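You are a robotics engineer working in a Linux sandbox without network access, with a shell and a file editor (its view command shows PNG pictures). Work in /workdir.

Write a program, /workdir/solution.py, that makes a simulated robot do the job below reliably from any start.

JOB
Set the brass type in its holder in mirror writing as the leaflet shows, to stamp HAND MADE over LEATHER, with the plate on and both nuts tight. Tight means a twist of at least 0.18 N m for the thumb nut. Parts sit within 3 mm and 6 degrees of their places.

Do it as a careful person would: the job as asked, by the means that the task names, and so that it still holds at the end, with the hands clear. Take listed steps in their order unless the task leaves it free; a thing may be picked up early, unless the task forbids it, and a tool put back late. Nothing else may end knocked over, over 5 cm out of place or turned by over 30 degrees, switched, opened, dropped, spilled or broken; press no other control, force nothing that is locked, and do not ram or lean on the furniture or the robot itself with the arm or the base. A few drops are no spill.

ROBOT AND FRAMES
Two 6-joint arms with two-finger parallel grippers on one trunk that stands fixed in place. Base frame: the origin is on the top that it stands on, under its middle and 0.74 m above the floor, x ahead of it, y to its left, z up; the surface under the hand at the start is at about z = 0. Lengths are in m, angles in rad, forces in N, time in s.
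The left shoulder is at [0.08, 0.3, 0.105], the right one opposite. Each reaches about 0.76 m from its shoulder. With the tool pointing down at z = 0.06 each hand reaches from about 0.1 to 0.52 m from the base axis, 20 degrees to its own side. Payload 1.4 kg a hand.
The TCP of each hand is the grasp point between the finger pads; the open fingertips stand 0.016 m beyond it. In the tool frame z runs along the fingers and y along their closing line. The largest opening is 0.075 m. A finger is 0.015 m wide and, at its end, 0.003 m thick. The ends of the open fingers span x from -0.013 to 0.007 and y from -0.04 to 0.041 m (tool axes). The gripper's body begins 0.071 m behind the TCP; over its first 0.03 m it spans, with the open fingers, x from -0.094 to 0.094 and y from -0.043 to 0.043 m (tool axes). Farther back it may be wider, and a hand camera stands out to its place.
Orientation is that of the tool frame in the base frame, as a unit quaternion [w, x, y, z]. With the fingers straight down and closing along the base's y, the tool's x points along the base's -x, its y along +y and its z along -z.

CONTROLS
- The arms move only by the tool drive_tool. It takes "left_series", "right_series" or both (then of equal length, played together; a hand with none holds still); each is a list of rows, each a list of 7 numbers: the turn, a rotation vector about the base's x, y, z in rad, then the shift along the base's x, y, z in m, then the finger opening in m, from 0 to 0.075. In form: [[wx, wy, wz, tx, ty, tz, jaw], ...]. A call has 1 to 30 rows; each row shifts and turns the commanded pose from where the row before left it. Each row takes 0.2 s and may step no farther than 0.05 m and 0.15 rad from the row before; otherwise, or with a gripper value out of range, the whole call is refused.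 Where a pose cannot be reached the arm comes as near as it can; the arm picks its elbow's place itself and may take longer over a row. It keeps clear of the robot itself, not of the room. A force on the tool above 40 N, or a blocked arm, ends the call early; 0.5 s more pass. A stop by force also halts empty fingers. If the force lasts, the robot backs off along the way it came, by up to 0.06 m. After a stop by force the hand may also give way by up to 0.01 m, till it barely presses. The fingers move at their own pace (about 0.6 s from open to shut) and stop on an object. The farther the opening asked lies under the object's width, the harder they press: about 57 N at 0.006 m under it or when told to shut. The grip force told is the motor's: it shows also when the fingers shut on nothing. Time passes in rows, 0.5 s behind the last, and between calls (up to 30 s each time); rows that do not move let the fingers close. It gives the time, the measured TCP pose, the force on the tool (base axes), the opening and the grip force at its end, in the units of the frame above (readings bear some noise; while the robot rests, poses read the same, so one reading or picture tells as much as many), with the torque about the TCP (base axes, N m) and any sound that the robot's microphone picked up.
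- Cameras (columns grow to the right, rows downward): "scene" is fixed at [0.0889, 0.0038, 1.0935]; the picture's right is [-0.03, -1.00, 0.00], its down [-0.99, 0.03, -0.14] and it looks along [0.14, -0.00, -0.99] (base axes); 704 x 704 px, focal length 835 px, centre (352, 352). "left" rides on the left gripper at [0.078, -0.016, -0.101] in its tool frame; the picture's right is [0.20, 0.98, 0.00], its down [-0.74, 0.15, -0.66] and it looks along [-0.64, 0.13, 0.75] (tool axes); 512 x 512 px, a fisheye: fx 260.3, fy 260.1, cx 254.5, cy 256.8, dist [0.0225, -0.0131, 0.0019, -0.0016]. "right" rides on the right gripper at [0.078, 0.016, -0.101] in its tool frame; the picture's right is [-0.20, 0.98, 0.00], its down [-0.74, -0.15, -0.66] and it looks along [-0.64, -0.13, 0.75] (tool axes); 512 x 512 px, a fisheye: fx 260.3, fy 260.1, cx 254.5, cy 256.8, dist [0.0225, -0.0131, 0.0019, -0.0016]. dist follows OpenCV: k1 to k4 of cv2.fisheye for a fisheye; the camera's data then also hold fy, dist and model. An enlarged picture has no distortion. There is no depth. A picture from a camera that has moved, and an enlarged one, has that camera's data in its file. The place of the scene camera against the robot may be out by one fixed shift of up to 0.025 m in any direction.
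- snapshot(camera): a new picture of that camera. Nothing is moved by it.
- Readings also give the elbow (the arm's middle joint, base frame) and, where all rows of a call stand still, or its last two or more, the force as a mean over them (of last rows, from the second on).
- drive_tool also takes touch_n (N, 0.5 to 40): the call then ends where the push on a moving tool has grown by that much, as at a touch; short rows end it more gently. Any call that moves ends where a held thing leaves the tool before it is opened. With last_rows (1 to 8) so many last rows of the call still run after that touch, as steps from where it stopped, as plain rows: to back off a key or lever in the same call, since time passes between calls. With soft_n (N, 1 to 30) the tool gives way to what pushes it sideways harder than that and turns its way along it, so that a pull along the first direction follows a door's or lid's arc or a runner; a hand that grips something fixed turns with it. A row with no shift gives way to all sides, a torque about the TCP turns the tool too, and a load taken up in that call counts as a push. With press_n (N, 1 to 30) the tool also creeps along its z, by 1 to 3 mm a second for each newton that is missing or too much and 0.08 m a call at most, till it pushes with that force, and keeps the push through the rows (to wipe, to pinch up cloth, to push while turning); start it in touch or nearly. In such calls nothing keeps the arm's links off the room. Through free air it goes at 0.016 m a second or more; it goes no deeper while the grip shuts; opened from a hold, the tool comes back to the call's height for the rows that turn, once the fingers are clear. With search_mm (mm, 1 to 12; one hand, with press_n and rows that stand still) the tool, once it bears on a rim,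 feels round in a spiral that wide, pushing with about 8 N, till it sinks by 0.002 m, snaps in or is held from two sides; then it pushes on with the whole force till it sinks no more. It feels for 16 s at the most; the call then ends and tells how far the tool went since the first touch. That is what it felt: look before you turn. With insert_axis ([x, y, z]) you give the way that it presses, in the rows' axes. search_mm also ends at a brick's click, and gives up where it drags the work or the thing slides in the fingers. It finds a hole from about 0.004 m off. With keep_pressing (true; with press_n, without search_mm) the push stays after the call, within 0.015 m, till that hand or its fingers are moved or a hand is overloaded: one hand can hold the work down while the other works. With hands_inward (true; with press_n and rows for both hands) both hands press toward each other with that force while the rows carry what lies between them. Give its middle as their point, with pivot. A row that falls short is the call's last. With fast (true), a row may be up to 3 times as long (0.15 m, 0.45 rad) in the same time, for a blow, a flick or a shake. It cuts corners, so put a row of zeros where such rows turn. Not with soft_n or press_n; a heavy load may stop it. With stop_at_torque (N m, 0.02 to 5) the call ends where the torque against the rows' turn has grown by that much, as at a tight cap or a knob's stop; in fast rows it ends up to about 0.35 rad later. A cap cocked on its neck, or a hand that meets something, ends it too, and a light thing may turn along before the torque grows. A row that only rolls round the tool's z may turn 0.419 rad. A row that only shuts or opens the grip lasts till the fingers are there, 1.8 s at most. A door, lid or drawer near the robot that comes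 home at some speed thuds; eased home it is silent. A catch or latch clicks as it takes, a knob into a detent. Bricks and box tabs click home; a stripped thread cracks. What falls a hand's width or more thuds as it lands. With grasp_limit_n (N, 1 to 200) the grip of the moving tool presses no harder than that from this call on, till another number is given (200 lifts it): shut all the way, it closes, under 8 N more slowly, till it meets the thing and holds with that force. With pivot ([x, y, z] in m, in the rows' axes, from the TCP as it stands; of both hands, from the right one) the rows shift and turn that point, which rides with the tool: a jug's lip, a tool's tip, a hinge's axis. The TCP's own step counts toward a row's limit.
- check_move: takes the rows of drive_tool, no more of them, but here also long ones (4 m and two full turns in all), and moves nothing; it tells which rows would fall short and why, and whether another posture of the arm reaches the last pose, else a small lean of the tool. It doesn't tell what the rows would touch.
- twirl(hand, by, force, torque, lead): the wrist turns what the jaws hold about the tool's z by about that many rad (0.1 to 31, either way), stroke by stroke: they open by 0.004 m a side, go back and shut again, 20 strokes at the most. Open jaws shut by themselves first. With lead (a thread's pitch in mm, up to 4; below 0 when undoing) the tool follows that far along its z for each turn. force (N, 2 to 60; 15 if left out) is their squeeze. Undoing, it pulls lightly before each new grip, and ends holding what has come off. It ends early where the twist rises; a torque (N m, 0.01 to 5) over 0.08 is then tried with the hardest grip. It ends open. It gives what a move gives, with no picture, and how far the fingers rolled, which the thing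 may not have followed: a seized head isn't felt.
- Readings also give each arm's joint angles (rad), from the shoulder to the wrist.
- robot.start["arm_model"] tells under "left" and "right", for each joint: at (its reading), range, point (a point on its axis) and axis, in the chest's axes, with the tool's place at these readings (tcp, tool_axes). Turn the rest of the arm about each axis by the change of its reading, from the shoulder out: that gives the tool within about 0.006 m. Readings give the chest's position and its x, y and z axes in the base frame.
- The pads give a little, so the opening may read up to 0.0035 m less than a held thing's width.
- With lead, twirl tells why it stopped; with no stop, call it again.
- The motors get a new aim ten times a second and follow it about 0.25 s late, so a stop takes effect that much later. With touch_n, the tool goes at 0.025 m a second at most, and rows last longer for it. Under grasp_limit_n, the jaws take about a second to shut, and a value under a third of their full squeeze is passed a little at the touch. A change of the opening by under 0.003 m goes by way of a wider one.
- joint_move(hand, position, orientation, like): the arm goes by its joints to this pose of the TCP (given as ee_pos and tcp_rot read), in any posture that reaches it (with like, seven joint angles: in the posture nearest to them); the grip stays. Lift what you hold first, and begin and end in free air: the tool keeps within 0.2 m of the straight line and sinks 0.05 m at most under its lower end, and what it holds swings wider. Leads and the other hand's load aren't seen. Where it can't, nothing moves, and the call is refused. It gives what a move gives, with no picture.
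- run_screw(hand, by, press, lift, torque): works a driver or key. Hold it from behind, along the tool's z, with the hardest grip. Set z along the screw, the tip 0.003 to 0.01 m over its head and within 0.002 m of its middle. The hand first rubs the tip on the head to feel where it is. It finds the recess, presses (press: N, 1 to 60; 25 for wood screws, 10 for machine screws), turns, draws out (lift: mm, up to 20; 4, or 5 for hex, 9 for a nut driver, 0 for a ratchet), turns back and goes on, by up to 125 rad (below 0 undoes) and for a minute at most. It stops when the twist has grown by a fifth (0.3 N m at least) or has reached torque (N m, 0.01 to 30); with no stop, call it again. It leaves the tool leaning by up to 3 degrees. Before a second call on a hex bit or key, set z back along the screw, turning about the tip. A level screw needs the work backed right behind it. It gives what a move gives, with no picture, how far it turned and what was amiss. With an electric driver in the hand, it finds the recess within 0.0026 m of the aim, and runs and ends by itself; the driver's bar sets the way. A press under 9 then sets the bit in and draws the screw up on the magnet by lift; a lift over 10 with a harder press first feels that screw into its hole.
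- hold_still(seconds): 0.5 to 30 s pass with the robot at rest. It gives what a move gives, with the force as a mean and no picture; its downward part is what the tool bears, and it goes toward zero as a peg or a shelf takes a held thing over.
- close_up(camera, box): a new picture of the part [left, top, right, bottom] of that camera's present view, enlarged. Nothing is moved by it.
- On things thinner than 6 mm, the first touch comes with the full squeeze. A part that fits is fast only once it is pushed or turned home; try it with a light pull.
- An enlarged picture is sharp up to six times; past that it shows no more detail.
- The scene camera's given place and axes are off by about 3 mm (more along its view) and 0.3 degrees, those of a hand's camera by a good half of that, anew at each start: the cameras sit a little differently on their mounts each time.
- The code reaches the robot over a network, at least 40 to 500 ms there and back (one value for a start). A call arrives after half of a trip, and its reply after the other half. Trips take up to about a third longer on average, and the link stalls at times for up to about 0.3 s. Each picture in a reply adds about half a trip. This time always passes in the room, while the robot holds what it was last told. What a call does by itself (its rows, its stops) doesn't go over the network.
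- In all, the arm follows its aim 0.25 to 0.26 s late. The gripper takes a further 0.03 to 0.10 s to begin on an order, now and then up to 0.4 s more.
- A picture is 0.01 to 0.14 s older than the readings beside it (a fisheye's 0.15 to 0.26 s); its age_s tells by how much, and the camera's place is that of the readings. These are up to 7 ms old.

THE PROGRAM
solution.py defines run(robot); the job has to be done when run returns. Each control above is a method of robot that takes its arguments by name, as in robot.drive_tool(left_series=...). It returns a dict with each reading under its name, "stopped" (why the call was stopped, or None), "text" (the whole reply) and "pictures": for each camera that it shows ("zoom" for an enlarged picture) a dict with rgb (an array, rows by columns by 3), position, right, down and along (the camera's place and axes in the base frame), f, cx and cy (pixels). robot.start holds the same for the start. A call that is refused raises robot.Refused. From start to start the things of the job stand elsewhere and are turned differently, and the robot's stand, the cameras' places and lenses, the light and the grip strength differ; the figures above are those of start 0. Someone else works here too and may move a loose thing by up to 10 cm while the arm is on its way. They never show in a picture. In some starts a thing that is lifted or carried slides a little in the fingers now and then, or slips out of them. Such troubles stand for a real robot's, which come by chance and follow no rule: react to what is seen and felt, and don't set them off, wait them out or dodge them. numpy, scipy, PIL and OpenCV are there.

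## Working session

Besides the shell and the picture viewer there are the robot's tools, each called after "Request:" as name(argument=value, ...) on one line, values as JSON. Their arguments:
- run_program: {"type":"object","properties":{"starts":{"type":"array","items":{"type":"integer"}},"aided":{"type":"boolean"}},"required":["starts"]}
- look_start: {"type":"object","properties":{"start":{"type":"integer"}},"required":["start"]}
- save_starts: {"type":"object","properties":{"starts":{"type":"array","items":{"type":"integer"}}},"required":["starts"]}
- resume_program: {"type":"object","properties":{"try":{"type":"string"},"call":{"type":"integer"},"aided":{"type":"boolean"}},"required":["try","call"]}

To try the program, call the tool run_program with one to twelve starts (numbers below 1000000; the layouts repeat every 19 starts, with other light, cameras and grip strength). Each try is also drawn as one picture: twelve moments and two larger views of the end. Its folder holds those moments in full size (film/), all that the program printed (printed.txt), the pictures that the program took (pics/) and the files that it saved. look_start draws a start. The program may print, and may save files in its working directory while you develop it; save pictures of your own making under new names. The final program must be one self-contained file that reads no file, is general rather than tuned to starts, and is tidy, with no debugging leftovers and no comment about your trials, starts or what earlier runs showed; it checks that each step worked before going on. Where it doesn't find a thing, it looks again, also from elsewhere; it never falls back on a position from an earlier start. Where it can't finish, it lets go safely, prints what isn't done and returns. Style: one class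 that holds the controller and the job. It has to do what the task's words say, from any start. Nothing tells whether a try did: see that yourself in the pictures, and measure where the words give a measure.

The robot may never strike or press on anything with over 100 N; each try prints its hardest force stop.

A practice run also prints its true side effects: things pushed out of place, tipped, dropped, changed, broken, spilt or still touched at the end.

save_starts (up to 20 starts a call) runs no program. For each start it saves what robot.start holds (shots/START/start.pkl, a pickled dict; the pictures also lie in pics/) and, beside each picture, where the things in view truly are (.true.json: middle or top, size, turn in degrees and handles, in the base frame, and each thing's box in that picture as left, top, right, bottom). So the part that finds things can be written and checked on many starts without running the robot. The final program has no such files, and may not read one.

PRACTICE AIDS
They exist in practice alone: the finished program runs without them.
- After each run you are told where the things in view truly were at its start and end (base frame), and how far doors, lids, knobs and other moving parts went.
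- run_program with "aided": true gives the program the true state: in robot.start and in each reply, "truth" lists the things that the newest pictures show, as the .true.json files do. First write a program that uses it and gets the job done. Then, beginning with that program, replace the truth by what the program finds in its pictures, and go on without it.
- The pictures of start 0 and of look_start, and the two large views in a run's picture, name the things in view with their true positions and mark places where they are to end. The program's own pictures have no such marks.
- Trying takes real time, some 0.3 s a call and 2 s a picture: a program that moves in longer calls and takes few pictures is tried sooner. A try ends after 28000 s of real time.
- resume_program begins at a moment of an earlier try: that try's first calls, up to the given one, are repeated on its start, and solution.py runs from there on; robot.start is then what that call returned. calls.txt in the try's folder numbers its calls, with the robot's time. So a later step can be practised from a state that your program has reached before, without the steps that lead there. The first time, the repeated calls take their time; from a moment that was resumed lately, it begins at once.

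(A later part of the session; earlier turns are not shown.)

```bash
cd /workdir; cat src/e_find.py
```

```text
# ---------------------------------------------------------------- finding the parts

AT_REST = ((0.003, 0.003, 0.001), (0.8, 0.8, 6))     # the doubt (m, degrees) about a part on a known floor
FROM_HAND = ((0.004, 0.004, 0.002), (1, 1, 6))
ASKEW = (0.006, 8)
HEIGHTS = np.arange(0.008, 0.062, 0.0075)       # at which the middle of a part that lies askew is looked for
MM, TEMPLATE_HALF = 0.001, 19


def resting(corners, R, xy, floor):
    """The pose of a part with the turn R that stands on the floor."""
    return pose(R, (*xy[:2], floor - (corners @ R[2]).min()))


def headings(R, span, step):
    return [rz(a) @ R for a in np.radians(np.arange(0, span, step))]


def levelled(T):
    """The nearest pose with its z straight up."""
    return pose(swing(T[:3, 2], UP) @ T[:3, :3], T[:3, 3])


def beyond(T, half, points):
    """How far the points lie outside a rectangle round the pose T (below zero inside it)."""
    return (abs(apply(inv(T), points)[..., :2]) - half).max(-1)


def glyph_images(cell=0.0004, half=0.0068):
    n, images = round(2 * half / cell), {}
    for letter, outlines in OUTLINES.items():
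        image = np.zeros((8 * n, 8 * n), np.float32)
        cv2.fillPoly(image, [np.round((o + half) / cell * 8).astype(np.int32) for o in outlines], 1.0)
        images[letter] = cv2.GaussianBlur(cv2.resize(image, (n, n), interpolation=cv2.INTER_AREA), (0, 0), 0.8)
    return images


GLYPH_IMAGES = glyph_images()


def read_letter(view, T):
    """The letters that a piece's face may bear, as (likeness, letter, pose), the likeliest first."""
    found = []
    for quarter in range(4):
        turned = T @ pose(rz(quarter * np.pi / 2))
        face, _ = flatten(view, turned @ shift(z=PIECE_FACE), (-0.0078, -0.0078), (0.0079, 0.0079), 0.0004)
        bright, yellow = face[..., 0] + face[..., 1], np.sqrt(np.maximum(face[..., 0] - face[..., 2], 0) + 4)
        found += [(max(float(cv2.matchTemplate(shade, glyph, cv2.TM_CCOEFF_NORMED).max()) for shade in (bright, yellow)),
                   letter, turned) for letter, glyph in GLYPH_IMAGES.items()]
    return sorted(found, key=lambda f: -f[0])


def legible(guesses):
    """Whether the first of these guesses is a good match, and clearly better than any other letter."""
    likeness, letter, _ = guesses[0]
    return likeness > max(0.76, next(other for other, rival, _ in guesses if rival != letter) + 0.035)


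def brassiness(view, image):
    """How much each colour is like brass (0 to 1); where the view allows for glare, pale colours count too."""
    red, green, blue = np.moveaxis(image, -1, 0)
    yellow = (red - blue) / (red + green + blue + 40) * (green > 0.6 * red)
    if view.glare:
        return np.maximum((yellow - 0.02) / 0.05, (np.minimum(red, green) - 200) / 25).clip(0, 1)
    return ((yellow - 0.07) / 0.07).clip(0, 1)


def colours(view, points):
    return sample(view.smooth, pixels(view, points)[None])[0]


def brass_spots(view, z, masks, faces=()):
    """The middles, at the height z, of the piece-sized patches of brass in the view's part of the table.

    Brass on the masks does not count, but for more of it on the faces than a letter accounts for.
    """
    cell = 0.002
    brass, shown = flatten(changed(view, smooth=brassiness(view, view.smooth)), shift(z=z), view.low, view.high, cell)
    masked, on_face = (hidden(solids, grid_on(shift(z=z), view.low, view.high, cell), view.pose[:3, 3]) for solids in (masks, faces))
    brass = shown * np.where(masked, (2 * brass - 1) * on_face, brass)
    near, around = cv2.GaussianBlur(brass, (0, 0), 3), cv2.blur(brass, (41, 41))
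    j, i = np.nonzero((near == cv2.dilate(near, np.ones((7, 7)))) & (near > 0.2) & (around < 0.45))
    return at_height(np.c_[i, j] * cell + view.low, z)[np.argsort(-near[j, i])]


def brass_match(view, T):
    """How much of a piece's outline is filled with brass, and how much of the strip round it."""
    inside = apply(T, box_corners(*[np.linspace(-h, h, 5) for h in (0.0065, 0.0065, 0.0105)]))
    around = apply(T, box_corners(*[np.linspace(-h, h, 7) for h in (0.0105, 0.0115, 0.015)]))
    around = around[~covered(view, placed(T, PIECES[None].solids, 0.001) + view.decoys, around)]
    shown = [points[in_sight(view, points)] for points in (inside, around)]
    return [float(brassiness(view, colours(view, points)).mean()) if len(points) else 0.0 for points in shown]


def end_doubt(view, T):
    """How much the colour of the end that shows tells against a piece's pose: its foot is all brass, its face not."""
    facing = unit(apply(inv(T), view.pose[:3, 3]))[2]
    points = apply(T, box_corners(*[np.linspace(-0.006, 0.006, 7)] * 2, (PIECE_FACE if facing > 0 else PIECE_BOTTOM,)))
    shade = colours(view, points[shown]) if (shown := in_sight(view, points)).sum() > 20 and abs(facing) > 0.2 else None
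    if shade is None:
        return 0.0
    dim, bright = np.percentile(shade[:, 0] - shade[:, 2], (15, 85))
    mottled = np.interp((bright - dim) / (abs(bright) + 8), (0.3, 0.6), (0, 1))
    return 0.25 * (1 - mottled if facing > 0 else mottled) + np.interp(facing, (0.5, 0.7), (0, 0.07))


def fit_piece(view, T, prior, width):
    """Fits a piece near the pose T, with its letter if that can be read; its score tells how well."""
    fit = changed(refine([view], PIECES[None], T, upright_spread(T, *prior), width), letter=None)
    faced = fit.pose[:3, 2] @ unit(view.pose[:3, 3] - T[:3, 3]) > 0.35 and fit.share > 0.4
    if faced and legible(guesses := read_letter(view, fit.pose)):
        likeness, letter, _ = guesses[0]
        fit = changed(best_of(refine([view], PIECES[letter], B, upright_spread(B, *prior), width / 2)
                              for other, same, B in guesses[:4] if same == letter and other > likeness - 0.05), letter=letter)
    inside, outside = brass_match(view, fit.pose)
    fit.score = fit.share * min(1, inside / 0.3) * min(1, fit.count / 80) + 0.3 * (inside - 1) - 0.6 * outside \
        + (0.2 if fit.letter else -end_doubt(view, fit.pose))
    return fit


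def knurling(view, T):
    """How clearly a nut that is seen edge-on shows stripes across its rim, as an addition to its score."""
    facing = unit(apply(inv(T), view.pose[:3, 3]))
    if abs(facing[2]) > 0.37:
        return 0.0
    a = math.atan2(facing[1], facing[0]) + np.linspace(-0.9, 0.9, 48)
    rim = [at_height(NUT_RADIUS * np.c_[np.cos(a), np.sin(a)], z) for z in np.linspace(-0.003, 0.003, 5)]
    shade = np.sqrt(sample(view.smooth, pixels(view, apply(T, rim))).mean(2) + 10)
    stripes = np.median(abs(np.median(shade - cv2.blur(shade, (7, 1)), axis=0)))
    return float(np.interp(stripes, (0.03, 0.1, 0.3), (-0.4, 0, 0.15)))


def fit_nut(view, T, prior, width):
    """Fits a nut near the pose T; its score tells how well, and how free of colour its upper half is."""
    fit = refine([view], NUT, T, upright_spread(T, *prior), width)
    upper = apply(fit.pose, at_height(ring(0.008), 0)) + 0.003 * UP
    colour = np.median(colours(view, upper), axis=0)
    tint = float(np.ptp(colour) / (colour.sum() + 40))
    faces = refine([view], NUT_FACES, fit.pose, spread(0.0003, 0.5), 0)        # glare drowns the outer rim
    share = max(fit.share, 0.5 * (fit.share + faces.share) if faces.count > 75 else 0)
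    fit.letter, fit.score = None, share * min(1, fit.count / 80) - 4 * max(0, tint - 0.09) + knurling(view, fit.pose)
    return fit


def floor_under(slab, points):
    return np.where(beyond(slab, SLAB_HALF, points) < 0, SLAB_TOP, 0.0)


def unsupported(kind, T, slab, floor):
    """How far a part on this floor would reach into the slab, or have its middle beyond the slab's edge."""
    if floor:
        return beyond(slab, SLAB_HALF, T[:3, 3])
    return -beyond(slab, SLAB_HALF, apply(T, kind.corners)).min()


def part_at(view, kind, spot, slab, reach, prior):
    """The piece or nut at rest on the slab or the mat that shows near this spot."""
    cell = max(min(pixel_size(view, spot), 0.0007), 0.0004, reach / 40)
    best = Record(score=-1.0)
    for turns in kind.turns:
        for floor in (0.0, SLAB_TOP):
            poses = [resting(kind.corners, R, along_ray(view, spot, floor - (kind.corners @ R[2]).min()), floor) for R in turns]
            if unsupported(kind, poses[0], slab, floor) < reach + 0.005:
                for _, T in search(view, kind.shape, poses, reach, cell, 2, 80):
                    fit = kind.fit(view, T, prior, 2 * cell)
                    fit.score -= np.interp(unsupported(kind, fit.pose, slab, floor), (0.002, 0.008), (0, 0.3))
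                    best = max(best, fit, key=lambda fit: fit.score)
        if best.score > 0.85 and best.letter:
            break
    return best


def tumble_templates(kind):
    """For each of the kind's tumbles a row, with cells of a millimetre: its edges by direction, its sides and its face."""
    size = np.full(2, 2 * TEMPLATE_HALF + 1)
    above = Record(pose=pose(np.diag([1, -1, -1]), 0.17 * UP), dist=None, focal=(170, -170), centre=TEMPLATE_HALF,
                   size=size + 9, blockers=[])
    rows = []
    for T in map(pose, kind.tumbles):
        points, along, _ = seen_edges(above, NUT_KNURLED if kind is NUT_KIND else kind.shape, T)
        uv, ahead = (pixels(above, apply(T, p)) for p in (points, points + 1e-4 * along))
        layers = np.zeros((10, *size), np.float32)
        np.add.at(layers, (way_of(ahead - uv), *np.round(uv).astype(int).T[::-1]), 1 / crowding(uv, 0.8))
        face = at_height(rectangle((0.0075, 0.0075)), PIECE_SHOULDER) * (T[2, 2] > 0.1)
        for layer, corners in zip(layers[8:], (kind.corners, face)):
            cv2.fillConvexPoly(layer, cv2.convexHull(np.int32(8 * pixels(above, apply(T, corners)))), 1.0, shift=3)
        layers[8] -= layers[9]
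        rows.append(sparse.csr_matrix(layers.ravel()))
    return sparse.vstack(rows)


def tumble_search(view, kind, middle, reach):
    """The poses round the middle, turned any way, that match the picture's edges and its brass best, as (score, pose)."""
    kind.templates = tumble_templates(kind) if kind.templates is None else kind.templates
    n, plane = round(reach / MM), pose(swing(UP, unit(view.pose[:3, 3] - middle)), middle)
    grid = (plane, np.full(2, -TEMPLATE_HALF - n) * MM, np.full(2, TEMPLATE_HALF + n + 0.5) * MM, MM)
    image, shown = flatten(view, *grid, view.blockers)
    brass, odd = brassiness(view, image), ~covered(view, view.decoys, grid_on(*grid))
    colour = np.array([np.minimum(2 * brass - 1, 0.2 + odd), 0.6 * brass * odd]) * 0.06 * (kind is PIECE_KIND)
    layers = np.float32(np.r_[edge_maps(image, shown) * (0.6 + 0.4 * odd) - 0.12, colour] * shown)
    windows = np.lib.stride_tricks.sliding_window_view(layers, (2 * n + 1, 2 * n + 1), (1, 2))
    scores = kind.templates @ windows.reshape(-1, (2 * n + 1) ** 2)
    j, i = np.divmod(scores.argmax(1), 2 * n + 1)
    return [(scores[k].max(), plane @ pose(kind.tumbles[k], ((i[k] - n) * MM, (j[k] - n) * MM, 0)))
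            for k in np.argsort(-scores.max(1))[:60]]


def part_askew(view, kind, eye, spot, reach):
    """The piece or nut, turned any way, that shows near the ray from the eye through the spot."""
    view, ground = changed(view, glare=False), placed(np.eye(4), view.ground, 0.004)

    def footing(T):
        """One if a part with this pose would rest on something, and less if it would hang in the air or be inside."""
        below = hidden(ground, T[:3, 3] - 0.012 * UP, T[:3, 3])
        return 1.0 if below and distance(view.ground, T[:3, 3]) > 0.0015 else 0.65

    middles = [m for m in (eye + np.outer((HEIGHTS - eye[2]) / (spot[2] - eye[2]), spot - eye)) if in_view(view, pixels(view, m))]
    found = [(score * footing(T), T) for middle in middles for score, T in tumble_search(view, kind, middle, reach)]
    starts, best = [], Record(score=-1.0, worth=0.0)
    for _, T in sorted(found, key=lambda f: -f[0]):
        if len(starts) < 24 and not any(alike(kind, T, B) for B in starts):
            starts.append(T)
            fit = kind.fit(view, T, ASKEW, 0.0018)
            fit.worth = worth_of(view, kind, fit) * footing(fit.pose)
            best = fit if fit.worth > max(best.worth, 25) else best
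    return best


def worth_of(view, kind, fit):
    """How much of the picture a part's fit explains, and how well."""
    return evidence(view, PIECES[fit.letter] if kind is PIECE_KIND else kind.shape, fit.pose) * max(0.0, fit.score)


def alike(kind, A, B):
    """Whether a piece or a nut looks much the same in the two poses."""
    same = np.diag(A[:3, :3].T @ B[:3, :3])
    return apart(A, B) < 0.015 and (min(abs(same[0]), same[2]) if kind is PIECE_KIND else abs(same[2])) > 0.94


def same_way_up(before, T):
    """A nut's pose T, with the same face as its top as in the pose before; one on edge falls on the face that leads."""
    top = before[:3, 2] - UP * (before[:3, 2] @ (T - before)[:3, 3]) / NUT_RADIUS * (abs(before[2, 2]) < 0.3)
    return T @ OVERTURN if top @ T[:3, 2] < -0.4 else T


def nut_spots(view, z):
    """The places at the height z in the view's part of the table that show a nut's outline, as (score, place)."""
    found, bare, size = [], changed(view, blockers=[]), view.high - view.low
    counts = np.ceil(size / 0.09).astype(int)
    for middle in at_height((np.argwhere(np.ones(counts)) + 0.5) / counts * size + view.low, z):
        for turns in NUT_KIND.turns:
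            poses = [pose(R, middle) for R in turns]
            found += search(bare, NUT, poses, 0.05, max(0.0007, pixel_size(view, middle)), 2, 70, alone=0.011)
    return [(score, T[:3, 3]) for score, T in found if score > 0.1 and in_sight(view, T[None, :3, 3] + 0.005 * UP)[0]]


def part_for(kind, fit, askew=False):
    """A loose part; it is askew if it does not rest in one of its usual ways."""
    return Record(kind=kind, pose=fit.pose, letter=fit.letter, askew=askew, seen_close=False)


def shows(view, places):
    """At which places of its part of the table the view would show a small part."""
    inside = ((places[:, :2] > view.low) & (places[:, :2] < view.high)).all(1)
    return inside & np.all([in_sight(view, places + d) for d in box_corners(*[(-0.01, 0.01)] * 2, (0.004,))], axis=0)


def near_any(T, places):
    return any(np.linalg.norm((T[:3, 3] - place)[:2]) < 0.008 for place in places)


def outlines_of(parts, grow):
    return [s for part in parts for s in placed(part.pose, part.kind.shape.solids, grow)]


def rival_of(view, kind, fit, slab):
    """The other kind of small part, and its fit in the same place."""
    other = NUT_KIND if kind is PIECE_KIND else PIECE_KIND
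    return other, part_at(view, other, fit.pose[:3, 3], slab, 0.01, AT_REST)


def small_parts(views, slab):
    """The pieces and nuts that the views show at rest on the slab or the mat."""
    parts = []

    def add(view, kind, spot, reach):
        if not covered(view, outlines_of(parts, 0.003), spot[None])[0]:
            fit = part_at(view, kind, spot, slab, reach, AT_REST)
            if fit.score > kind.least_score and not fit.letter:
                kind, fit = max((kind, fit), rival_of(view, kind, fit, slab), key=lambda found: found[1].score)
            if fit.score > kind.least_score + 0.1 and all(apart(fit.pose, p.pose) > 0.015 for p in parts):
                parts.append(part_for(kind, fit))

    for view in views:
        for spot in brass_spots(view, 0.02, view.blockers):
            add(view, PIECE_KIND, spot, 0.014)
    spots = [(score, spot, view) for view in views for score, spot in nut_spots(view, 0.012)]
    for score, spot, view in sorted(spots, key=lambda s: -s[0])[:40]:
        add(view, NUT_KIND, spot, 0.005)
    return parts


def stray_parts(view, kind):
    """The part of this kind, if any, that the view shows best askew or on top of something, other than its decoys."""
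    if kind is PIECE_KIND:
        spots = brass_spots(changed(view, glare=False), 0.0, view.decoys, view.faces)
    else:
        spots = [spot for _, spot in sorted(nut_spots(view, 0.022) + nut_spots(view, 0.042), key=lambda s: -s[0])
                 if not covered(view, view.decoys, spot)]
    fits = [part_askew(view, kind, view.pose[:3, 3], spot, 0.011) for spot in spots[:4]]
    note("askew", kind.name, [(spot.round(3).tolist(), "%.2f %.0f" % (fit.score, fit.worth)) for spot, fit in zip(spots, fits)])
    fits = [fit for fit in fits if fit.score > kind.least_score + 0.05 and distance(view.decoys, fit.pose[:3, 3]) > 0.001]
    return [changed(part_for(kind, fit, askew=True), seen_from=view.pose[:3, 3])
            for fit in sorted(fits, key=lambda fit: fit.worth)[-1:]]


def tint_of(view, points, mix):
    """The usual share of a mix of red, green and blue in the colours at these points."""
    shades = colours(view, points)
    return float(np.median(shades @ mix / (shades.sum(1) + 40)))


def find_slab(views):
    """The slab, as high or low as it seems to the camera; unlike the mat it is not green."""
    poses = [pose(rz(np.radians(a)), (0.33, 0, SLAB_TOP + dz)) for dz in (0, -0.015, 0.015) for a in range(-110, -69)]
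    fits = [refine(views, SLAB, T, spread(0.015, (0.1, 0.1, 2)), 0.006)
            for view in views for _, T in search(view, SLAB, poses, 0.28, 0.004, 12)]
    top = box_corners(np.linspace(-0.33, 0.33, 23), np.linspace(-0.11, 0.11, 9), (0,))
    return best_of(fit for fit in fits if tint_of(views[0], apply(fit.pose, top), (-1, 2, -1)) < 0.06)


def find_leaflet(views, slab):
    poses = [slab @ pose(rz(np.radians(a)), (0, 0.18, -SLAB_TOP)) for a in range(-15, 16)]
    return best_of(refine(views, LEAFLET, T, spread((0.02, 0.02, 0.001), (0.5, 0.2, 2)), 0.005)
                   for view in views for _, T in search(view, LEAFLET, poses, 0.08, 0.004, 6))


def bedded(view, slab, T):
    """The holder that shows at T, as it comes to rest on the slab, the mat or both."""
    bottom = box_corners(np.linspace(-0.14, 0.14, 57), np.linspace(-0.033, 0.033, 9), (0,))
    for _ in range(2):
        T = levelled(T)
        points = apply(T, bottom)
        plane = linprog([0, 0, 1], -at_height((points - T[:3, 3])[:, :2], 1), -floor_under(slab, points),
                        bounds=(None, None)).x
        T = pose(swing(UP, unit(np.r_[-plane[:2], 1])) @ T[:3, :3], along_ray(view, T[:3, 3], plane[2] + HOLDER_THICKNESS))
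    return T


def find_long_part(view, tiles, shape, slab, span, rest=shift(z=0.027)):
    """The fits of the holder or the plate that lie about as high and as tilted as the pose rest."""
    fits = []
    poses = [pose(R, (*slab[:2, 3], rest[2, 3])) for R in headings(rest[:3, :3], 180, 1.5)]
    for _, T in search(changed(view, blockers=[]), shape, poses, 0.36, 0.003, 8, masks=view.blockers):
        coarse = refine([view], shape, T, spread((0.01, 0.01, 0.008), (3, 4, 2)), 0.004)
        near = [tile for tile in tiles if in_view(tile, pixels(tile, apply(coarse.pose, shape.points))).mean() > 0.15]
        for R in headings(np.eye(3), span, 180) if near and coarse.share > 0.3 else ():
            B = coarse.pose @ pose(R)
            fits.append(refine(near, shape, B, spread((0.01, 0.01, 0.005), (3, 4, 2)), 0.0015))
            fits[-1].views = near
    return [fit for fit in fits if fit.count > 0.2 * len(shape.points)]


def still_there(views, shape, T):
    fit = refine(views, shape, T, spread(0.003, 0.7), 0.002)
    return fit.share > 0.75 and fit.count > 0.2 * len(shape.points) and apart(fit.pose, T) < 0.005


def find_near(view, shape, T, metres, degrees, tries):
    """A large part that is about that far from the pose T."""
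    guesses = np.r_[np.zeros((1, 4)), np.random.default_rng(0).normal(size=(tries, 4))]
    poses = [shift(z=metres * g[0]) @ T @ pose(turn(np.radians(degrees) * g[1:])) for g in guesses]
    cell = max(pixel_size(view, T[:3, 3]), metres / 8)
    return best_of(refine([view], shape, B, spread(metres, degrees), 2.5 * cell, T)
                   for _, B in search(view, shape, poses, 3 * metres, cell, 2 + tries // 40))


def on_bars(T, slab):
    """Whether a plate with this pose lies level on its bars."""
    return angle(T[:3, 2], UP) < 0.04 and apart(T, slab @ PLATE_ON_BARS) < 0.025


def find_plate(view, tiles, slab, doubted, least):
    """The plate, on its bars or wherever else it has come to lie, if it fits by at least that share; or None."""
    fits, middle_bar = [], box_corners(np.linspace(-0.1, 0.1, 15), (0,), (0,))
    for rest in (shift(z=0.027), shift(z=0.045), pose(rx(0.4), 0.028 * UP), pose(rx(-0.4), 0.028 * UP)):
        fits += [fit for fit in find_long_part(view, tiles, PLATE, slab, 180, rest)
                 if tint_of(view, apply(fit.pose, middle_bar), (-1, 0, 1)) > 0.12
                 and (fit.share > 0.8 or not near_any(fit.pose, doubted))]
        note("plate", round(best_of(fits).share, 2), best_of(fits).share and best_of(fits).pose[:3, 3].round(3))
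        if (fit := best_of(fits)).share > 0.8:
            break
    if fit.share < least:
        return None
    plate = part_for(PLATE_KIND, changed(fit, letter=None), askew=not on_bars(fit.pose, slab))
    if not plate.askew:
        plate.pose = levelled(pose(fit.pose[:3, :3], along_ray(view, fit.pose[:3, 3], (slab @ PLATE_ON_BARS)[2, 3])))
    return plate


def fit_plate(view, T, prior, width):
    fit = refine([view], PLATE, T, upright_spread(T, *prior), width)
    fit.letter, fit.score = None, fit.share
    return fit
```

```bash
cd /workdir; cat src/f_hand.py src/g_motion.py
```

```text
# ---------------------------------------------------------------- the hand and its grips

WIDE_OPEN, FINGERTIP = 0.075, 0.0158
PAD = np.array([0.0, 0.0, 0.0115])      # the middle of what the fingertips pinch, in the tool's frame
FRICTION = np.array([0.002, 0.003, 0.002, 0.003, 0.003, 0.003])     # how far each joint trails its command
HOVER = 0.045                           # from how high the hand comes down on a place
LOOKOUT = 0.033                         # at what height it stops on the way, to look
GAP = 0.011                             # how much wider than a part the fingers open
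PITCHES = np.radians([-29, -24, -13, 0, 7, 14, 21, 29, 37, 44, 51])         # above zero the camera's side is lowered

# One finger, shut; the rest of the hand as balls (x, y, z, radius).
FINGER = np.array([(x, y, FINGERTIP - h) for h in (0, 0.005, 0.01, 0.016, 0.024, 0.033, 0.044, 0.056)
                   for x in np.linspace(-0.005 - 0.9 * h, 0.007, 3 + int(h / 0.008))
                   for y in (0, np.interp(h, (0, 0.028, 0.065), (0.0023, 0.007, 0.022)))])
FINGER_SOLID = hull(FINGER)
PALM = np.array([(x, y, -0.066, 0.017) for x in np.linspace(-0.095, 0, 5) for y in (-0.032, 0, 0.032)]
                + [(0.08, y, -0.105, 0.03) for y in (-0.008, 0.008)] + [(0.04, 0, -0.1, 0.025)]
                + [(-0.044, 0, z, 0.04) for z in (-0.11, -0.14, -0.17)])
FLOOR = np.array([[0.0, 0.0, 1.0, 0.0]])
POLE = [cylinder(0.05, (0, 0.048)), cylinder(0.036, (0, 0.11)), box((-0.35, 0.022), (-0.025, 0.025), (0.1, 0.8))]
ARM_BASES = {side: [cylinder(0.036, (0, 0.145), (0.06, 0.3 * side))] for side in SIDE.values()}
BODY = stacked(POLE + [s for solids in ARM_BASES.values() for s in solids])
# What the robot keeps apart, as balls: the hand with its camera's lead, and the shoulder with the upper arm.
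WHOLE_HAND = np.r_[PALM * (1, 1.25, 1, 1) + (0, 0, 0, 0.004), [(0.04, y, -0.22, 0.045) for y in (-0.02, 0.02)]]
UPPER_ARM = np.r_[[(0, 0, 0, 0.044)], np.linspace((-0.029, 0, 0.037, 0.056), (0.048, 0, 0.218, 0.056), 8)]
ROOMY = 0.045       # with that much elbow room there is no need to ask the robot


def finger_solids(tool, opening):
    return [(FINGER_SOLID * [1, s, 1, 1]) @ inv(tool @ shift(y=s * opening / 2)) for s in (1, -1)]


def arm_balls(arm, q, opening):
    """The hand and forearm in the world, as middles and radii."""
    places, tool = joint_frames(arm.side, q + joint_error(q, arm.error))
    finger = FINGER + [0, opening / 2, 0]
    points = np.r_[apply(tool, np.r_[finger, finger * [1, -1, 1], PALM[:, :3]]), np.linspace(places[2], places[3], 6)]
    return apply(inv(arm.from_world), points), np.r_[np.zeros(2 * len(finger)), PALM[:, 3], [0.045] * 6]


def elbow_room(arm, q):
    """About how far the hand is from where the robot would hold it back from its own arm or its body."""
    places, tool = joint_frames(arm.side, q)
    hand, radii = apply(tool, np.r_[WHOLE_HAND[:, :3], [PAD]]), np.r_[WHOLE_HAND[:, 3], 0.015]
    upper_arm = apply(pose(rz(q[0]) @ ry(q[1]), places[1]), UPPER_ARM[:, :3])
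    own_arm = (np.linalg.norm(hand[:, None] - upper_arm, axis=2) - UPPER_ARM[:, 3]).min(1)
    forearm = gaps(BODY, np.linspace(places[2], places[3], 6)).min() - 0.025
    return min((np.minimum(gaps(BODY, hand), own_arm) - radii).min(), forearm)


def arm_solids(arm):
    """The links of an arm where it stands."""
    places, tool = joint_frames(arm.side, arm.q)
    cube = box_corners(*[(-0.04, 0.04)] * 3)
    links = [hull(np.r_[a + cube, b + cube]) for a, b in zip(places[1:4], places[2:5])]
    return links + placed(tool, [box((-0.11, 0.11), (-0.06, 0.06), (-0.2, 0.02))])


def grips_on(kind, R):
    """The tool's poses, in the part's frame, for taking a part that rests with the turn R."""
    grips, up = [], R[2]
    lowest = (kind.corners @ up).min() + kind.floor_gap
    for axis, width, pinch, doubt in kind.holds:
        for y, pitch in itertools.product((axis, -axis), PITCHES) if abs(axis @ up) < 0.6 else ():
            z = -unit(up - y * (y @ up))
            tool = np.c_[np.cross(y, z), y, z] @ ry(-pitch)
            T = pose(tool, pinch - tool @ PAD)
            tip = apply(T, box_corners((-0.005, 0.007), (-width / 2, width / 2), (FINGERTIP,)))
            T[:3, 3] -= z * max(0, lowest - (tip @ up).min())
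            grips.append(Record(pose=T, approach=T, width=width, opening=width + GAP, blind=False,
                                cost=doubt + 0.5 * (pitch - kind.best_pitch) ** 2))
            grips[-1].plain = grips[-1]
    return grips


def cramped_grips(grips, up):
    """The grips made off the middle, higher or askew; the closing fingers then square the part up."""
    found = []
    for grip, aside, higher, skew, lean in itertools.product(grips, (0, 0.004, -0.004), (0, 0.003),
                                                             (0, 0.3, -0.3), (0, 0.28, -0.28)):
        level = np.cross(grip.pose[:3, 1], up)
        T = shift(*aside * level + higher * up) @ grip.pose
        pad = shift(*apply(T, PAD))
        found.append(changed(grip, pose=T, approach=pad @ pose(turn(skew * up) @ turn(lean * level)) @ inv(pad) @ T,
                             opening=grip.opening + 0.008 * (abs(skew) + abs(lean)),
                             cost=grip.cost + 60 * (abs(aside) + higher) + abs(skew) + 1.5 * abs(lean)))
    return found


def grabs_on(part, leans):
    """Grips across a part that lies any way, the best first; how it then sits in the fingers is not known."""
    corners, grabs = part.kind.corners @ part.pose[:3, :3].T, []
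    axes = [part.pose[:3, :3] @ axis for axis, _, _, _ in part.kind.holds]
    narrowest = min(headings(np.eye(3), 180, 2), key=lambda R: np.ptp(corners @ R[:, 1]))
    width, to_part = min(width for _, width, _, _ in part.kind.holds), pose(part.pose[:3, :3].T)
    for heading, lean in itertools.product(headings(narrowest, 360, 15), leans):
        R = heading @ rx(lean)
        across = corners @ R[:, 1]
        cost = 1.5 * math.acos(min(1, abs(axes @ R[:, 1]).max())) + 20 * np.ptp(across) + abs(lean)
        for pitch, aside, higher in itertools.product(PITCHES[1:-1:2], (0, 0.004, -0.004),
                                                      np.arange(-0.002, (corners @ R[:, 2]).max(), 0.003)):
            tool = R @ ry(-pitch) @ DOWN
            T = to_part @ pose(tool, R @ (aside, (across.min() + across.max()) / 2, higher) - tool @ PAD)
            grabs.append(Record(pose=T, approach=T, width=width, blind=True, opening=np.ptp(across) + GAP,
                                cost=cost + 70 * (abs(aside) + higher) + 0.5 * (pitch - 0.1) ** 2))
    return sorted(grabs, key=lambda grab: grab.cost)


def settings_down(kind, stage, grip):
    """The part's poses for letting go at a stage: level, or tipped so far that the hand need not lean too much."""
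    R = stage.pose[:3, :3]
    if kind is NUT_KIND and stage.rest == 1:        # on edge, any part of its rim may be down
        R = R @ rz(-np.pi / 2 - math.atan2(grip[1, 2], grip[0, 2]))
    tool = R @ grip[:3, :3]
    if abs(tool[2, 1]) > 0.25:
        return []
    pitch = math.atan2(-tool[2, 0], -tool[2, 2])
    most = kind.tips[2] if stage.rest else abs(grip[:2, 1]) @ kind.tips[:2]
    tips = {pitch - min(max(pitch, low), high) for low, high in np.radians([(-20, 40), (-27, 44), (-33, 47)])}
    return [resting(kind.corners, turn(tool[:, 1] * tip) @ R, stage.pose[:3, 3], stage.floor)
            for tip in tips if abs(tip) < most]


def kind_of(name, shape, corners, fit, rests, spans, holds, **more):
    """A kind of part. Each hold is a closing line, the width along it, the point to pinch and a cost."""
    low, high = corners.min(0), corners.max(0)
    kind = Record(name=name, shape=shape, corners=corners, fit=fit, rests=rests, box=box(*zip(low, high)),
                  templates=None,
                  turns=[headings(R, span, 10) for R, span in zip(rests, spans)],
                  cloud=box_corners(*[np.linspace(a, b, 2 + int((b - a) / 0.014)) for a, b in zip(low, high)]),
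                  holds=[(np.array(axis, float), width, np.array(pinch), cost) for axis, width, pinch, cost in holds],
                  **more)
    kind.grips = [grips_on(kind, R) for R in rests]
    return kind


# Heights over a part's seat: at entry it first meets the holder, it is pushed toward release, and within inside it is on.
# Tipped by up to tips (upright about its x or y, or lying), it falls back. The hand seats it at a pitch within leans.
PIECE_KIND = kind_of("piece", PIECES[None], PIECE_CORNERS, fit_piece, PIECE_RESTS, (180, 360, 360, 180),
                     [((0, 1, 0), 0.0159, (0, 0, 0.0065), 0), ((1, 0, 0), 0.0159, (0, 0, 0.0055), 0.1),
                      ((0, 0, 1), 0.0253, (0, 0, 0), 0.3)],
                     tumbles=[swing(UP, z) @ R for z in directions(180) for R in headings(np.eye(3), 180, 15)], least_score=0.55,
                     floor_gap=0.0025, best_pitch=0.2, tips=(0.5, 0.39, 0.45), leans=(-0.3, 0.56),
                     entry=POCKET_DEPTH, inside=(-0.006, 0.0028), release=0.003)
NUT_KIND = kind_of("nut", NUT, NUT_CORNERS, fit_nut, NUT_RESTS, (10, 180),
                   [((*xy, 0), 2 * NUT_RADIUS, (0, 0, 0), 0) for xy in ring(1, 12)[:6]]
                   + [((0, 0, 1), 2 * NUT_HALF, (0, 0, 0), 0.3)],
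                   tumbles=[swing(UP, z) for z in directions(400)[:200]], least_score=0.62,
                   floor_gap=0.003, best_pitch=0.0, tips=(0.7, 0.7, 0.27), leans=(-0.08, 0.08),
                   entry=0.009, inside=(-0.004, 0.0072), release=0.0005)
PLATE_KIND = kind_of("plate", PLATE, box_corners((-0.138, 0.138), (-0.0292, 0.0292), (-PLATE_THICKNESS, 0)),
                     fit_plate, [np.eye(3)], (180,),
                     [((0, 1, 0), width, (x, 0, -0.002), 8 * abs(x) + cost) for x in (0, -0.03, 0.03)
                      for width, cost in ((2 * PLATE_HALF[1], 0), (0.0157, 0.3))],
                     least_score=0.55, floor_gap=-0.002, best_pitch=0.05, tips=(0.05, 0.05, 0), leans=(-0.45, 0.56),
                     entry=0.0175, inside=(-0.003, 0.0095), release=0.004)


def shape_of(part):
    return PIECES[part.letter] if part.kind is PIECE_KIND else part.kind.shape


# A piece is eased into its pocket by one corner. Each step: how far toward that corner along x and y and
# how high over the seat (mm), and how far it leans that way along x and y (rad).
EASING = np.array([(-1, -2, 13, 0.06, 0.11), (-2, -3.5, 13, 0.12, 0.22), (-2, -3.5, 10, 0.12, 0.22),
                   (-2, -3.5, 6.5, 0.12, 0.22), (0, -3.5, 6.5, 0.12, 0.22), (2, -3.5, 6, 0.12, 0.22),
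                   (4, -3.5, 5.5, 0.12, 0.22), (4, -3.5, 5.5, 0.12, 0.22), (2, -2, 5, 0.06, 0.22),
                   (1, 0, 4.5, 0.03, 0.22), (1, 2, 4.5, 0, 0.22), (1, 4, 4.5, 0, 0.22), (1, 5, 4, 0, 0.22),
                   (0.5, 4, 3, 0, 0.15), (0.5, 3, 2, 0, 0.07), (0, 2, 0, 0, 0), (0, 0, -2, 0, 0)]) * (1e-3, 1e-3, 1e-3, 1, 1)


def eased(seat, corner, x, y, z, lean_x, lean_y):
    """A piece's pose on the holder at one step of EASING toward the corner (the signs of x and y)."""
    foot = shift(*seat[:3, 3]) @ shift(z=PIECE_BOTTOM)
    R = rx(-lean_y * corner[1]) @ ry(lean_x * corner[0])
    return foot @ pose(R, (x * corner[0], y * corner[1], z)) @ inv(foot) @ seat


def nut_grip(pitch):
    """The tool's pose over a nut's seat while it turns the nut."""
    R = DOWN @ ry(-pitch)
    return pose(R, (0.0006 + 0.006 * abs(pitch)) * UP - R @ PAD)


# The seats on the holder.
PLATE_SEAT = shift(z=PLATE_THICKNESS)
NUT_SEATS = {stud: shift(*stud, PLATE_SEAT[2, 3] + NUT_HALF) for stud in STUDS}
PIECE_SEATS = {pocket: shift(*pocket, -POCKET_DEPTH - PIECE_BOTTOM) for pocket in POCKETS}
NUT_GRIPPED, NUT_OPENING = 2 * NUT_RADIUS - 0.005, 2 * NUT_RADIUS + 0.014
STROKE_STEP = 0.135
FIRM, ENOUGH = 0.42, 0.29       # the twist to tighten to, and the one that will do if the work turns along first
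HALF_TURN, OVERTURN = pose(rz(np.pi)), pose(rx(np.pi))
BAR_TO_RIM = 0.037      # how wide the plate is with one finger in a window
SAME_HALF_TURNED = ("H", "N", "*")
PATIENCE = 24       # so many steps in a row may bring the job no further


class Trouble(Exception):
    """A step has not worked; the table has to be looked over again."""


class TypeSetter:
    """Sets the type, puts the plate on and tightens the nuts.

    The world is the scene camera's frame. Each arm is calibrated against it with its own camera,
    and every grip and insertion is aimed from a fresh picture of that camera.
    """

    def __init__(self, robot):
        self.robot = robot
        self.arms = [Record(name=name, side=side, error=np.zeros(len(ERROR_SPREAD)), from_world=np.eye(4),
                            lead=np.zeros(6), jaw=WIDE_OPEN, held=None, parked=False, calibrated=False,
                            lens=view_of(robot.start["pictures"][name])) for name, side in SIDE.items()]
        self.take_readings(robot.start)
        for arm in self.arms:
            arm.aim, arm.mount = arm.q, inv(true_tool(arm, arm.q)) @ arm.lens.read
        self.slab = self.leaflet = self.holder = self.plate = None
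        self.scene_shift = np.eye(4)
        self.parts = []             # the loose pieces and nuts
        self.doubted = []           # the places where a part was not found from close by
        self.lost = []              # the places near which a part has been lost since the last search
        self.likely = None          # how likely a missing part is at each place of the table
        self.holder_sure = False    # whether the holder was found when it was last looked for
        self.type_checked = True    # whether the holder has been looked over since its type may have been upset
        self.filled = set()         # the pockets that hold their piece
        self.plate_on = False
        self.nuts_on = {}           # for each stud with a nut, whether that is tight
        self.shunned = []           # the arms and postures with which a step has failed
        self.barred = []            # those that the robot does not allow, with their elbow room
        self.unrest = 0.0           # grows while the job comes no further, so that plans vary
        self.last_trouble = None
        self.random = np.random.default_rng(0)

    # ------------------------------------------------------------ moving

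    def take_readings(self, reply):
        for arm in self.arms:
            R = Rotation.from_quat(np.roll(reply[arm.name + "_tcp_rot"], -1)).as_matrix()
            arm.q = joint_angles(arm.side, pose(R, reply[arm.name + "_ee_pos"]))
            arm.width, arm.torque = reply[arm.name + "_grip_width"], np.array(reply[arm.name + "_torque"])
        return reply

    def rows_for(self, arm, path, rest=1):
        """The rows that take the arm from its aim through the path, leading each joint by its friction."""
        poses = [joint_frames(arm.side, arm.aim + arm.lead)[1]]
        for q in path:
            arm.lead, arm.aim = np.clip(arm.lead + 1.5 * (q - arm.aim), -FRICTION, FRICTION), q
            poses.append(joint_frames(arm.side, q + arm.lead)[1])
        poses += poses[-1:] * rest
        return [np.r_[turn_of(B[:3, :3] @ A[:3, :3].T), B[:3, 3] - A[:3, 3], arm.jaw].tolist()
                for A, B in zip(poses, poses[1:])]

    def follow(self, arm, path, rest=1, **options):
        """Drives along a path of joint readings; tells whether it came to the end without a stop."""
        rows, arm.parked = self.rows_for(arm, path, rest), False
        for first in range(0, len(rows), 30):
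            reply = self.take_readings(self.robot.drive_tool(**{arm.name + "_series": rows[first:first + 30]}, **options))
            if arm.held and arm.jaw == 0 and arm.width < arm.held.width - 0.007:
                note("slip", said(reply), true_tool(arm, arm.q)[:3, 3].round(3))
                self.lose(arm.held.part, true_tool(arm, arm.q)[:3, 3])
                opening, arm.held, arm.aim = arm.held.width + 0.008, None, arm.q
                self.grip(arm, min(opening, WIDE_OPEN))
                raise Trouble("a part slipped out of the fingers")
            if reply["stopped"]:
                note("stopped", reply["stopped"], reply[arm.name + "_contact_force"])
                arm.aim = arm.q
                return False
        return True

    def move(self, arm, T, step=0.012, **options):
        """Takes the tool straight to the pose T."""
        start = true_tool(arm, arm.aim)
        way = twist_of(inv(start) @ T)
        n = math.ceil(max(np.linalg.norm(way[:3]) / step, np.linalg.norm(way[3:]) / 0.1, 1))
        first, last = readings_for(arm, start) - arm.aim, readings_for(arm, T)
        path = [readings_for(arm, start @ twist(way * k / n)) - first * (1 - k / n) for k in range(1, n)]
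        return self.follow(arm, [*path, last], **options)

    @staticmethod
    def descent(arm, T, height):
        """The joint readings on a way down to that height over T that ends with each joint moving one set way.

        So the joints' friction leaves the same offset each time, and a measured miss can be aimed off.
        """
        heights = np.linspace(HOVER - 0.008, height, 2 + int((HOVER - 0.008 - height) / 0.011))
        top, *path = [readings_for(arm, shift(z=z) @ T) for z in (HOVER, *heights)]
        way = np.where(top - path[0] > -0.002, 1, -1)
        return [path[0] + way * np.maximum(abs(top - path[0]), 0.014), *path]

    def hover(self, arm, T, opening=None):
        """Brings the hand over the pose T, to where it can look."""
        top, *path = self.descent(arm, T, LOOKOUT)
        self.travel(arm, top, opening, path)
        arm.aim = arm.q

    def come_down(self, arm, T, height=0.0):
        """Draws straight up from close by and comes down anew, to that height over the pose T."""
        path, here = self.descent(arm, T, height), true_tool(arm, arm.aim)
        rise = max(0.0, T[2, 3] + LOOKOUT - here[2, 3])
        up = [readings_for(arm, shift(z=z) @ here) for z in np.linspace(0, rise, 1 + int(rise / 0.01))[1:]]
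        if not self.follow(arm, up + self.joint_path(arm, [[arm.aim, *up][-1], path[0]]) + path[1:]):
            raise Trouble("the hand was stopped on its way down")

    def home_in(self, arm, T, tries=2):
        """Makes up for what the hand lacks of the pose T, if that is much; gives the twist that is still lacking."""
        for _ in range(tries):
            if apart(true_tool(arm, arm.q), T) > 0.0028:
                note("home in", (twist_of(inv(T) @ true_tool(arm, arm.q)) * MMDEG).round(1))
                arm.aim = arm.q
                self.move(arm, T, step=0.003)
        return twist_of(inv(true_tool(arm, arm.q)) @ T)

    def lift(self, arm, height, step=0.012):
        if not self.move(arm, shift(z=height) @ true_tool(arm, arm.aim), step):
            raise Trouble("the hand was stopped as it rose")

    def grip(self, arm, opening, force=200):
        arm.jaw = opening
        self.follow(arm, [], rest=2, grasp_limit_n=force)

    @staticmethod
    def joint_path(arm, corners):
        """Joint readings from corner to corner, in steps that a row can take."""
        path = []
        for a, b in zip(corners, corners[1:]):
            poses = [joint_frames(arm.side, q)[1] for q in np.linspace(a, b, 7)]
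            steps = np.array([twist_of(inv(A) @ B) for A, B in zip(poses, poses[1:])]).reshape(-1, 2, 3)
            n = math.ceil(6 * (np.linalg.norm(steps, axis=2) / (0.033, 0.125)).max())
            path += list(np.linspace(a, b, n + 1)[1:])
        return path

    @staticmethod
    def raised(arm, q, rise, pull):
        """The joint readings with the tool higher, and drawn by up to pull toward the middle of the arm's reach."""
        tool = joint_frames(arm.side, q)[1]
        out = tool[:2, 3] - (0.06, 0.3 * arm.side)
        T = shift(*unit(out) * np.clip(0.25 - np.linalg.norm(out), -pull, pull), rise) @ tool
        return np.clip(joint_angles(arm.side, T), *EASY_REACH)

    def held_back(self, arm, path):
        """The last step of a path at which the robot would hold the arm back to keep it off itself, or -1."""
        steps = np.unique(np.linspace(0, len(path) - 1, 30).round().astype(int))
        rows = self.rows_for(changed(arm, aim=arm.q), [path[k] for k in steps], rest=0)
        listed = re.search(r"fall short: row ([\d, ]+)", self.robot.check_move(**{arm.name + "_series": rows})["text"])
        note("check", arm.name, len(path), listed and listed[1])
        return steps[int(listed[1].split(",")[-1]) - 1] if listed else -1

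    def allowed(self, arm, T, opening):
        """Whether the robot lets the hand come down to the pose T; if not, such postures are barred."""
        low, high = readings_for(arm, T), readings_for(arm, shift(z=HOVER) @ T)
        room = min(elbow_room(arm, low), elbow_room(arm, high))
        if room > ROOMY:
            return True
        outside = self.raised(arm, high, 0.02, 0.08)
        path = [*np.linspace(arm.q, outside, 12), *np.linspace(outside, high, 6)[1:], (low + high) / 2, low,
                low + 0.04 * (low - outside)]
        if self.held_back(changed(arm, jaw=opening), path) < len(path) - 4:
            return True
        self.barred.append((arm.name, low, room))
        return False

    def way_to(self, arm, goal):
        """The path to the joint readings goal that keeps best clear of everything."""
        room, start = self.obstacles(arm), arm.q
        width, wide_berth = arm.width if arm.held else max(arm.jaw, arm.width), 0.022 if arm.calibrated else 0.04
        at_start, at_goal = (self.clearance(arm, q, width, room, arm.held) for q in (start, goal))

        def way(rise, pull, via=()):
            over = [self.raised(arm, q, rise, pull) for q in (start, goal)] if rise else []
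            path = self.joint_path(arm, [start, *over[:1], *via, *over[1:], goal]) or [goal]
            free = np.array([self.clearance(arm, q, width, room, arm.held) for q in
                             np.r_[path, (np.r_[[start], path][:-1] + path) / 2]])
            own = np.array([elbow_room(arm, q) for q in path])
            return Record(path=path, least=free.min(), plain=own.min() > ROOMY and not via,
                          cost=100 * (np.maximum(wide_berth - np.r_[free, own], 0) ** 2).sum() + 0.2 * rise + 0.001 * len(path))

        ways = [way(*over) for over in ((0, 0), (0.035, 0), (0.015, 0.08), (0.07, 0.04), (0.12, 0.1))]
        good, bearable = min(wide_berth / 2, at_start - 0.003, at_goal - 0.003), min(0.0, at_start) - 0.002
        for least in [max(good, bearable)] * 60 + [bearable] * 15:
            if (best := min(ways, key=lambda way: way.cost)).least > least:
                note("travel", arm.name, len(best.path), "least %.3f" % best.least, len(ways))
                if best.plain or self.held_back(arm, best.path) < min(2, len(best.path) - 1):
                    return best.path
                best.cost, best.least = np.inf, -np.inf
            via = np.clip((start + goal) / 2 + self.random.normal(0, 0.4, 6), *EASY_REACH)
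            ways.append(way(self.random.choice((0, 0.015, 0.05)), self.random.choice((0, 0.08)), [via]))
        self.shunned.append((arm.name, goal))
        raise Trouble("there is no free way for the hand")

    def travel(self, arm, goal, opening=None, onward=()):
        """Goes to the joint readings goal, and on through more of them."""
        arm.aim, arm.jaw = arm.q, arm.jaw if opening is None else opening
        if not self.follow(arm, [*self.way_to(arm, goal), *onward]) \
                or apart(true_tool(arm, arm.q), true_tool(arm, arm.aim)) > 0.02:
            raise Trouble("the hand did not get where it was sent")

    @staticmethod
    def parking(arm):
        heading = 1.8 * arm.side
        place = (0.06 + 0.37 * math.cos(heading), 0.3 * arm.side + 0.37 * math.sin(heading), 0.12)
        return joint_angles(arm.side, pose(rz(heading) @ ry(-0.3) @ DOWN, place))

    def swing_aside(self):
        """Takes both arms from where they start out to the sides."""
        paths = [self.joint_path(arm, [arm.q, self.parking(arm)]) for arm in self.arms]
        count = max(map(len, paths))
        self.take_readings(self.robot.drive_tool(**{arm.name + "_series": self.rows_for(arm, path, count - len(path))
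                                                    for arm, path in zip(self.arms, paths)}))
        for arm in self.arms:
            arm.parked = True

    def park(self, but=None):
        """Takes the arms, but for that one, out to the sides."""
        for arm in self.arms:
            if arm is not but and not arm.parked:
                self.travel(arm, self.parking(arm))
                arm.parked = True

    # ------------------------------------------------------------ what is in the way

    def mounted(self, plate=True):
        """The solids of what has been put on the holder, in its frame."""
        solids = [s for pocket in self.filled for s in placed(PIECE_SEATS[pocket], PIECES[None].solids)]
        solids += placed(PLATE_SEAT, [PLATE_KIND.box]) * (plate and self.plate_on)
        return solids + [s for stud in self.nuts_on for s in placed(NUT_SEATS[stud], [cylinder(NUT_RADIUS, (-0.005, 0.01))])]

    def by_holder(self, T):
        return self.holder is not None and bool(beyond(self.holder, HOLDER_HALF, T[:3, 3]) < 0.03)

    def stands(self):
        """The solids of the arms' bases and of the pole between them."""
        bases = [s for arm in self.arms for s in placed(inv(arm.from_world), ARM_BASES[arm.side])]
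        return bases + placed(shift(*np.mean([arm.error[BASE_ERROR][:2] for arm in self.arms], axis=0)), POLE)

    def solids(self, without=None):
        """All that stands on the table, apart from the arms and that part."""
        loose = [part for part in self.parts + [self.plate] * (not self.plate_on) if part and part is not without]
        solids = self.stands() + placed(self.slab, SLAB.solids) + placed(self.leaflet, LEAFLET.solids)
        solids += placed(self.holder, HOLDER.solids + self.mounted()) if self.holder is not None else []
        return solids + [s for part in loose for s in placed(part.pose, PLATE.solids if part is self.plate else [part.kind.box])]

    def obstacles(self, arm=None, without=None):
        without = arm.held.part if arm and arm.held else without
        return stacked([FLOOR] + self.solids(without) + placed(self.slab, BARS))

    @staticmethod
    def clearance(arm, q, opening, room, held=None):
        """How far the arm, and what it holds, is from the nearest obstacle."""
        points, radii = arm_balls(arm, q, opening)
        least = (gaps(room, points) - radii).min()
        if held:
            least = min(least, gaps(room, apply(true_tool(arm, q) @ held.pose, held.part.kind.cloud)).min())
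        return float(least)
```

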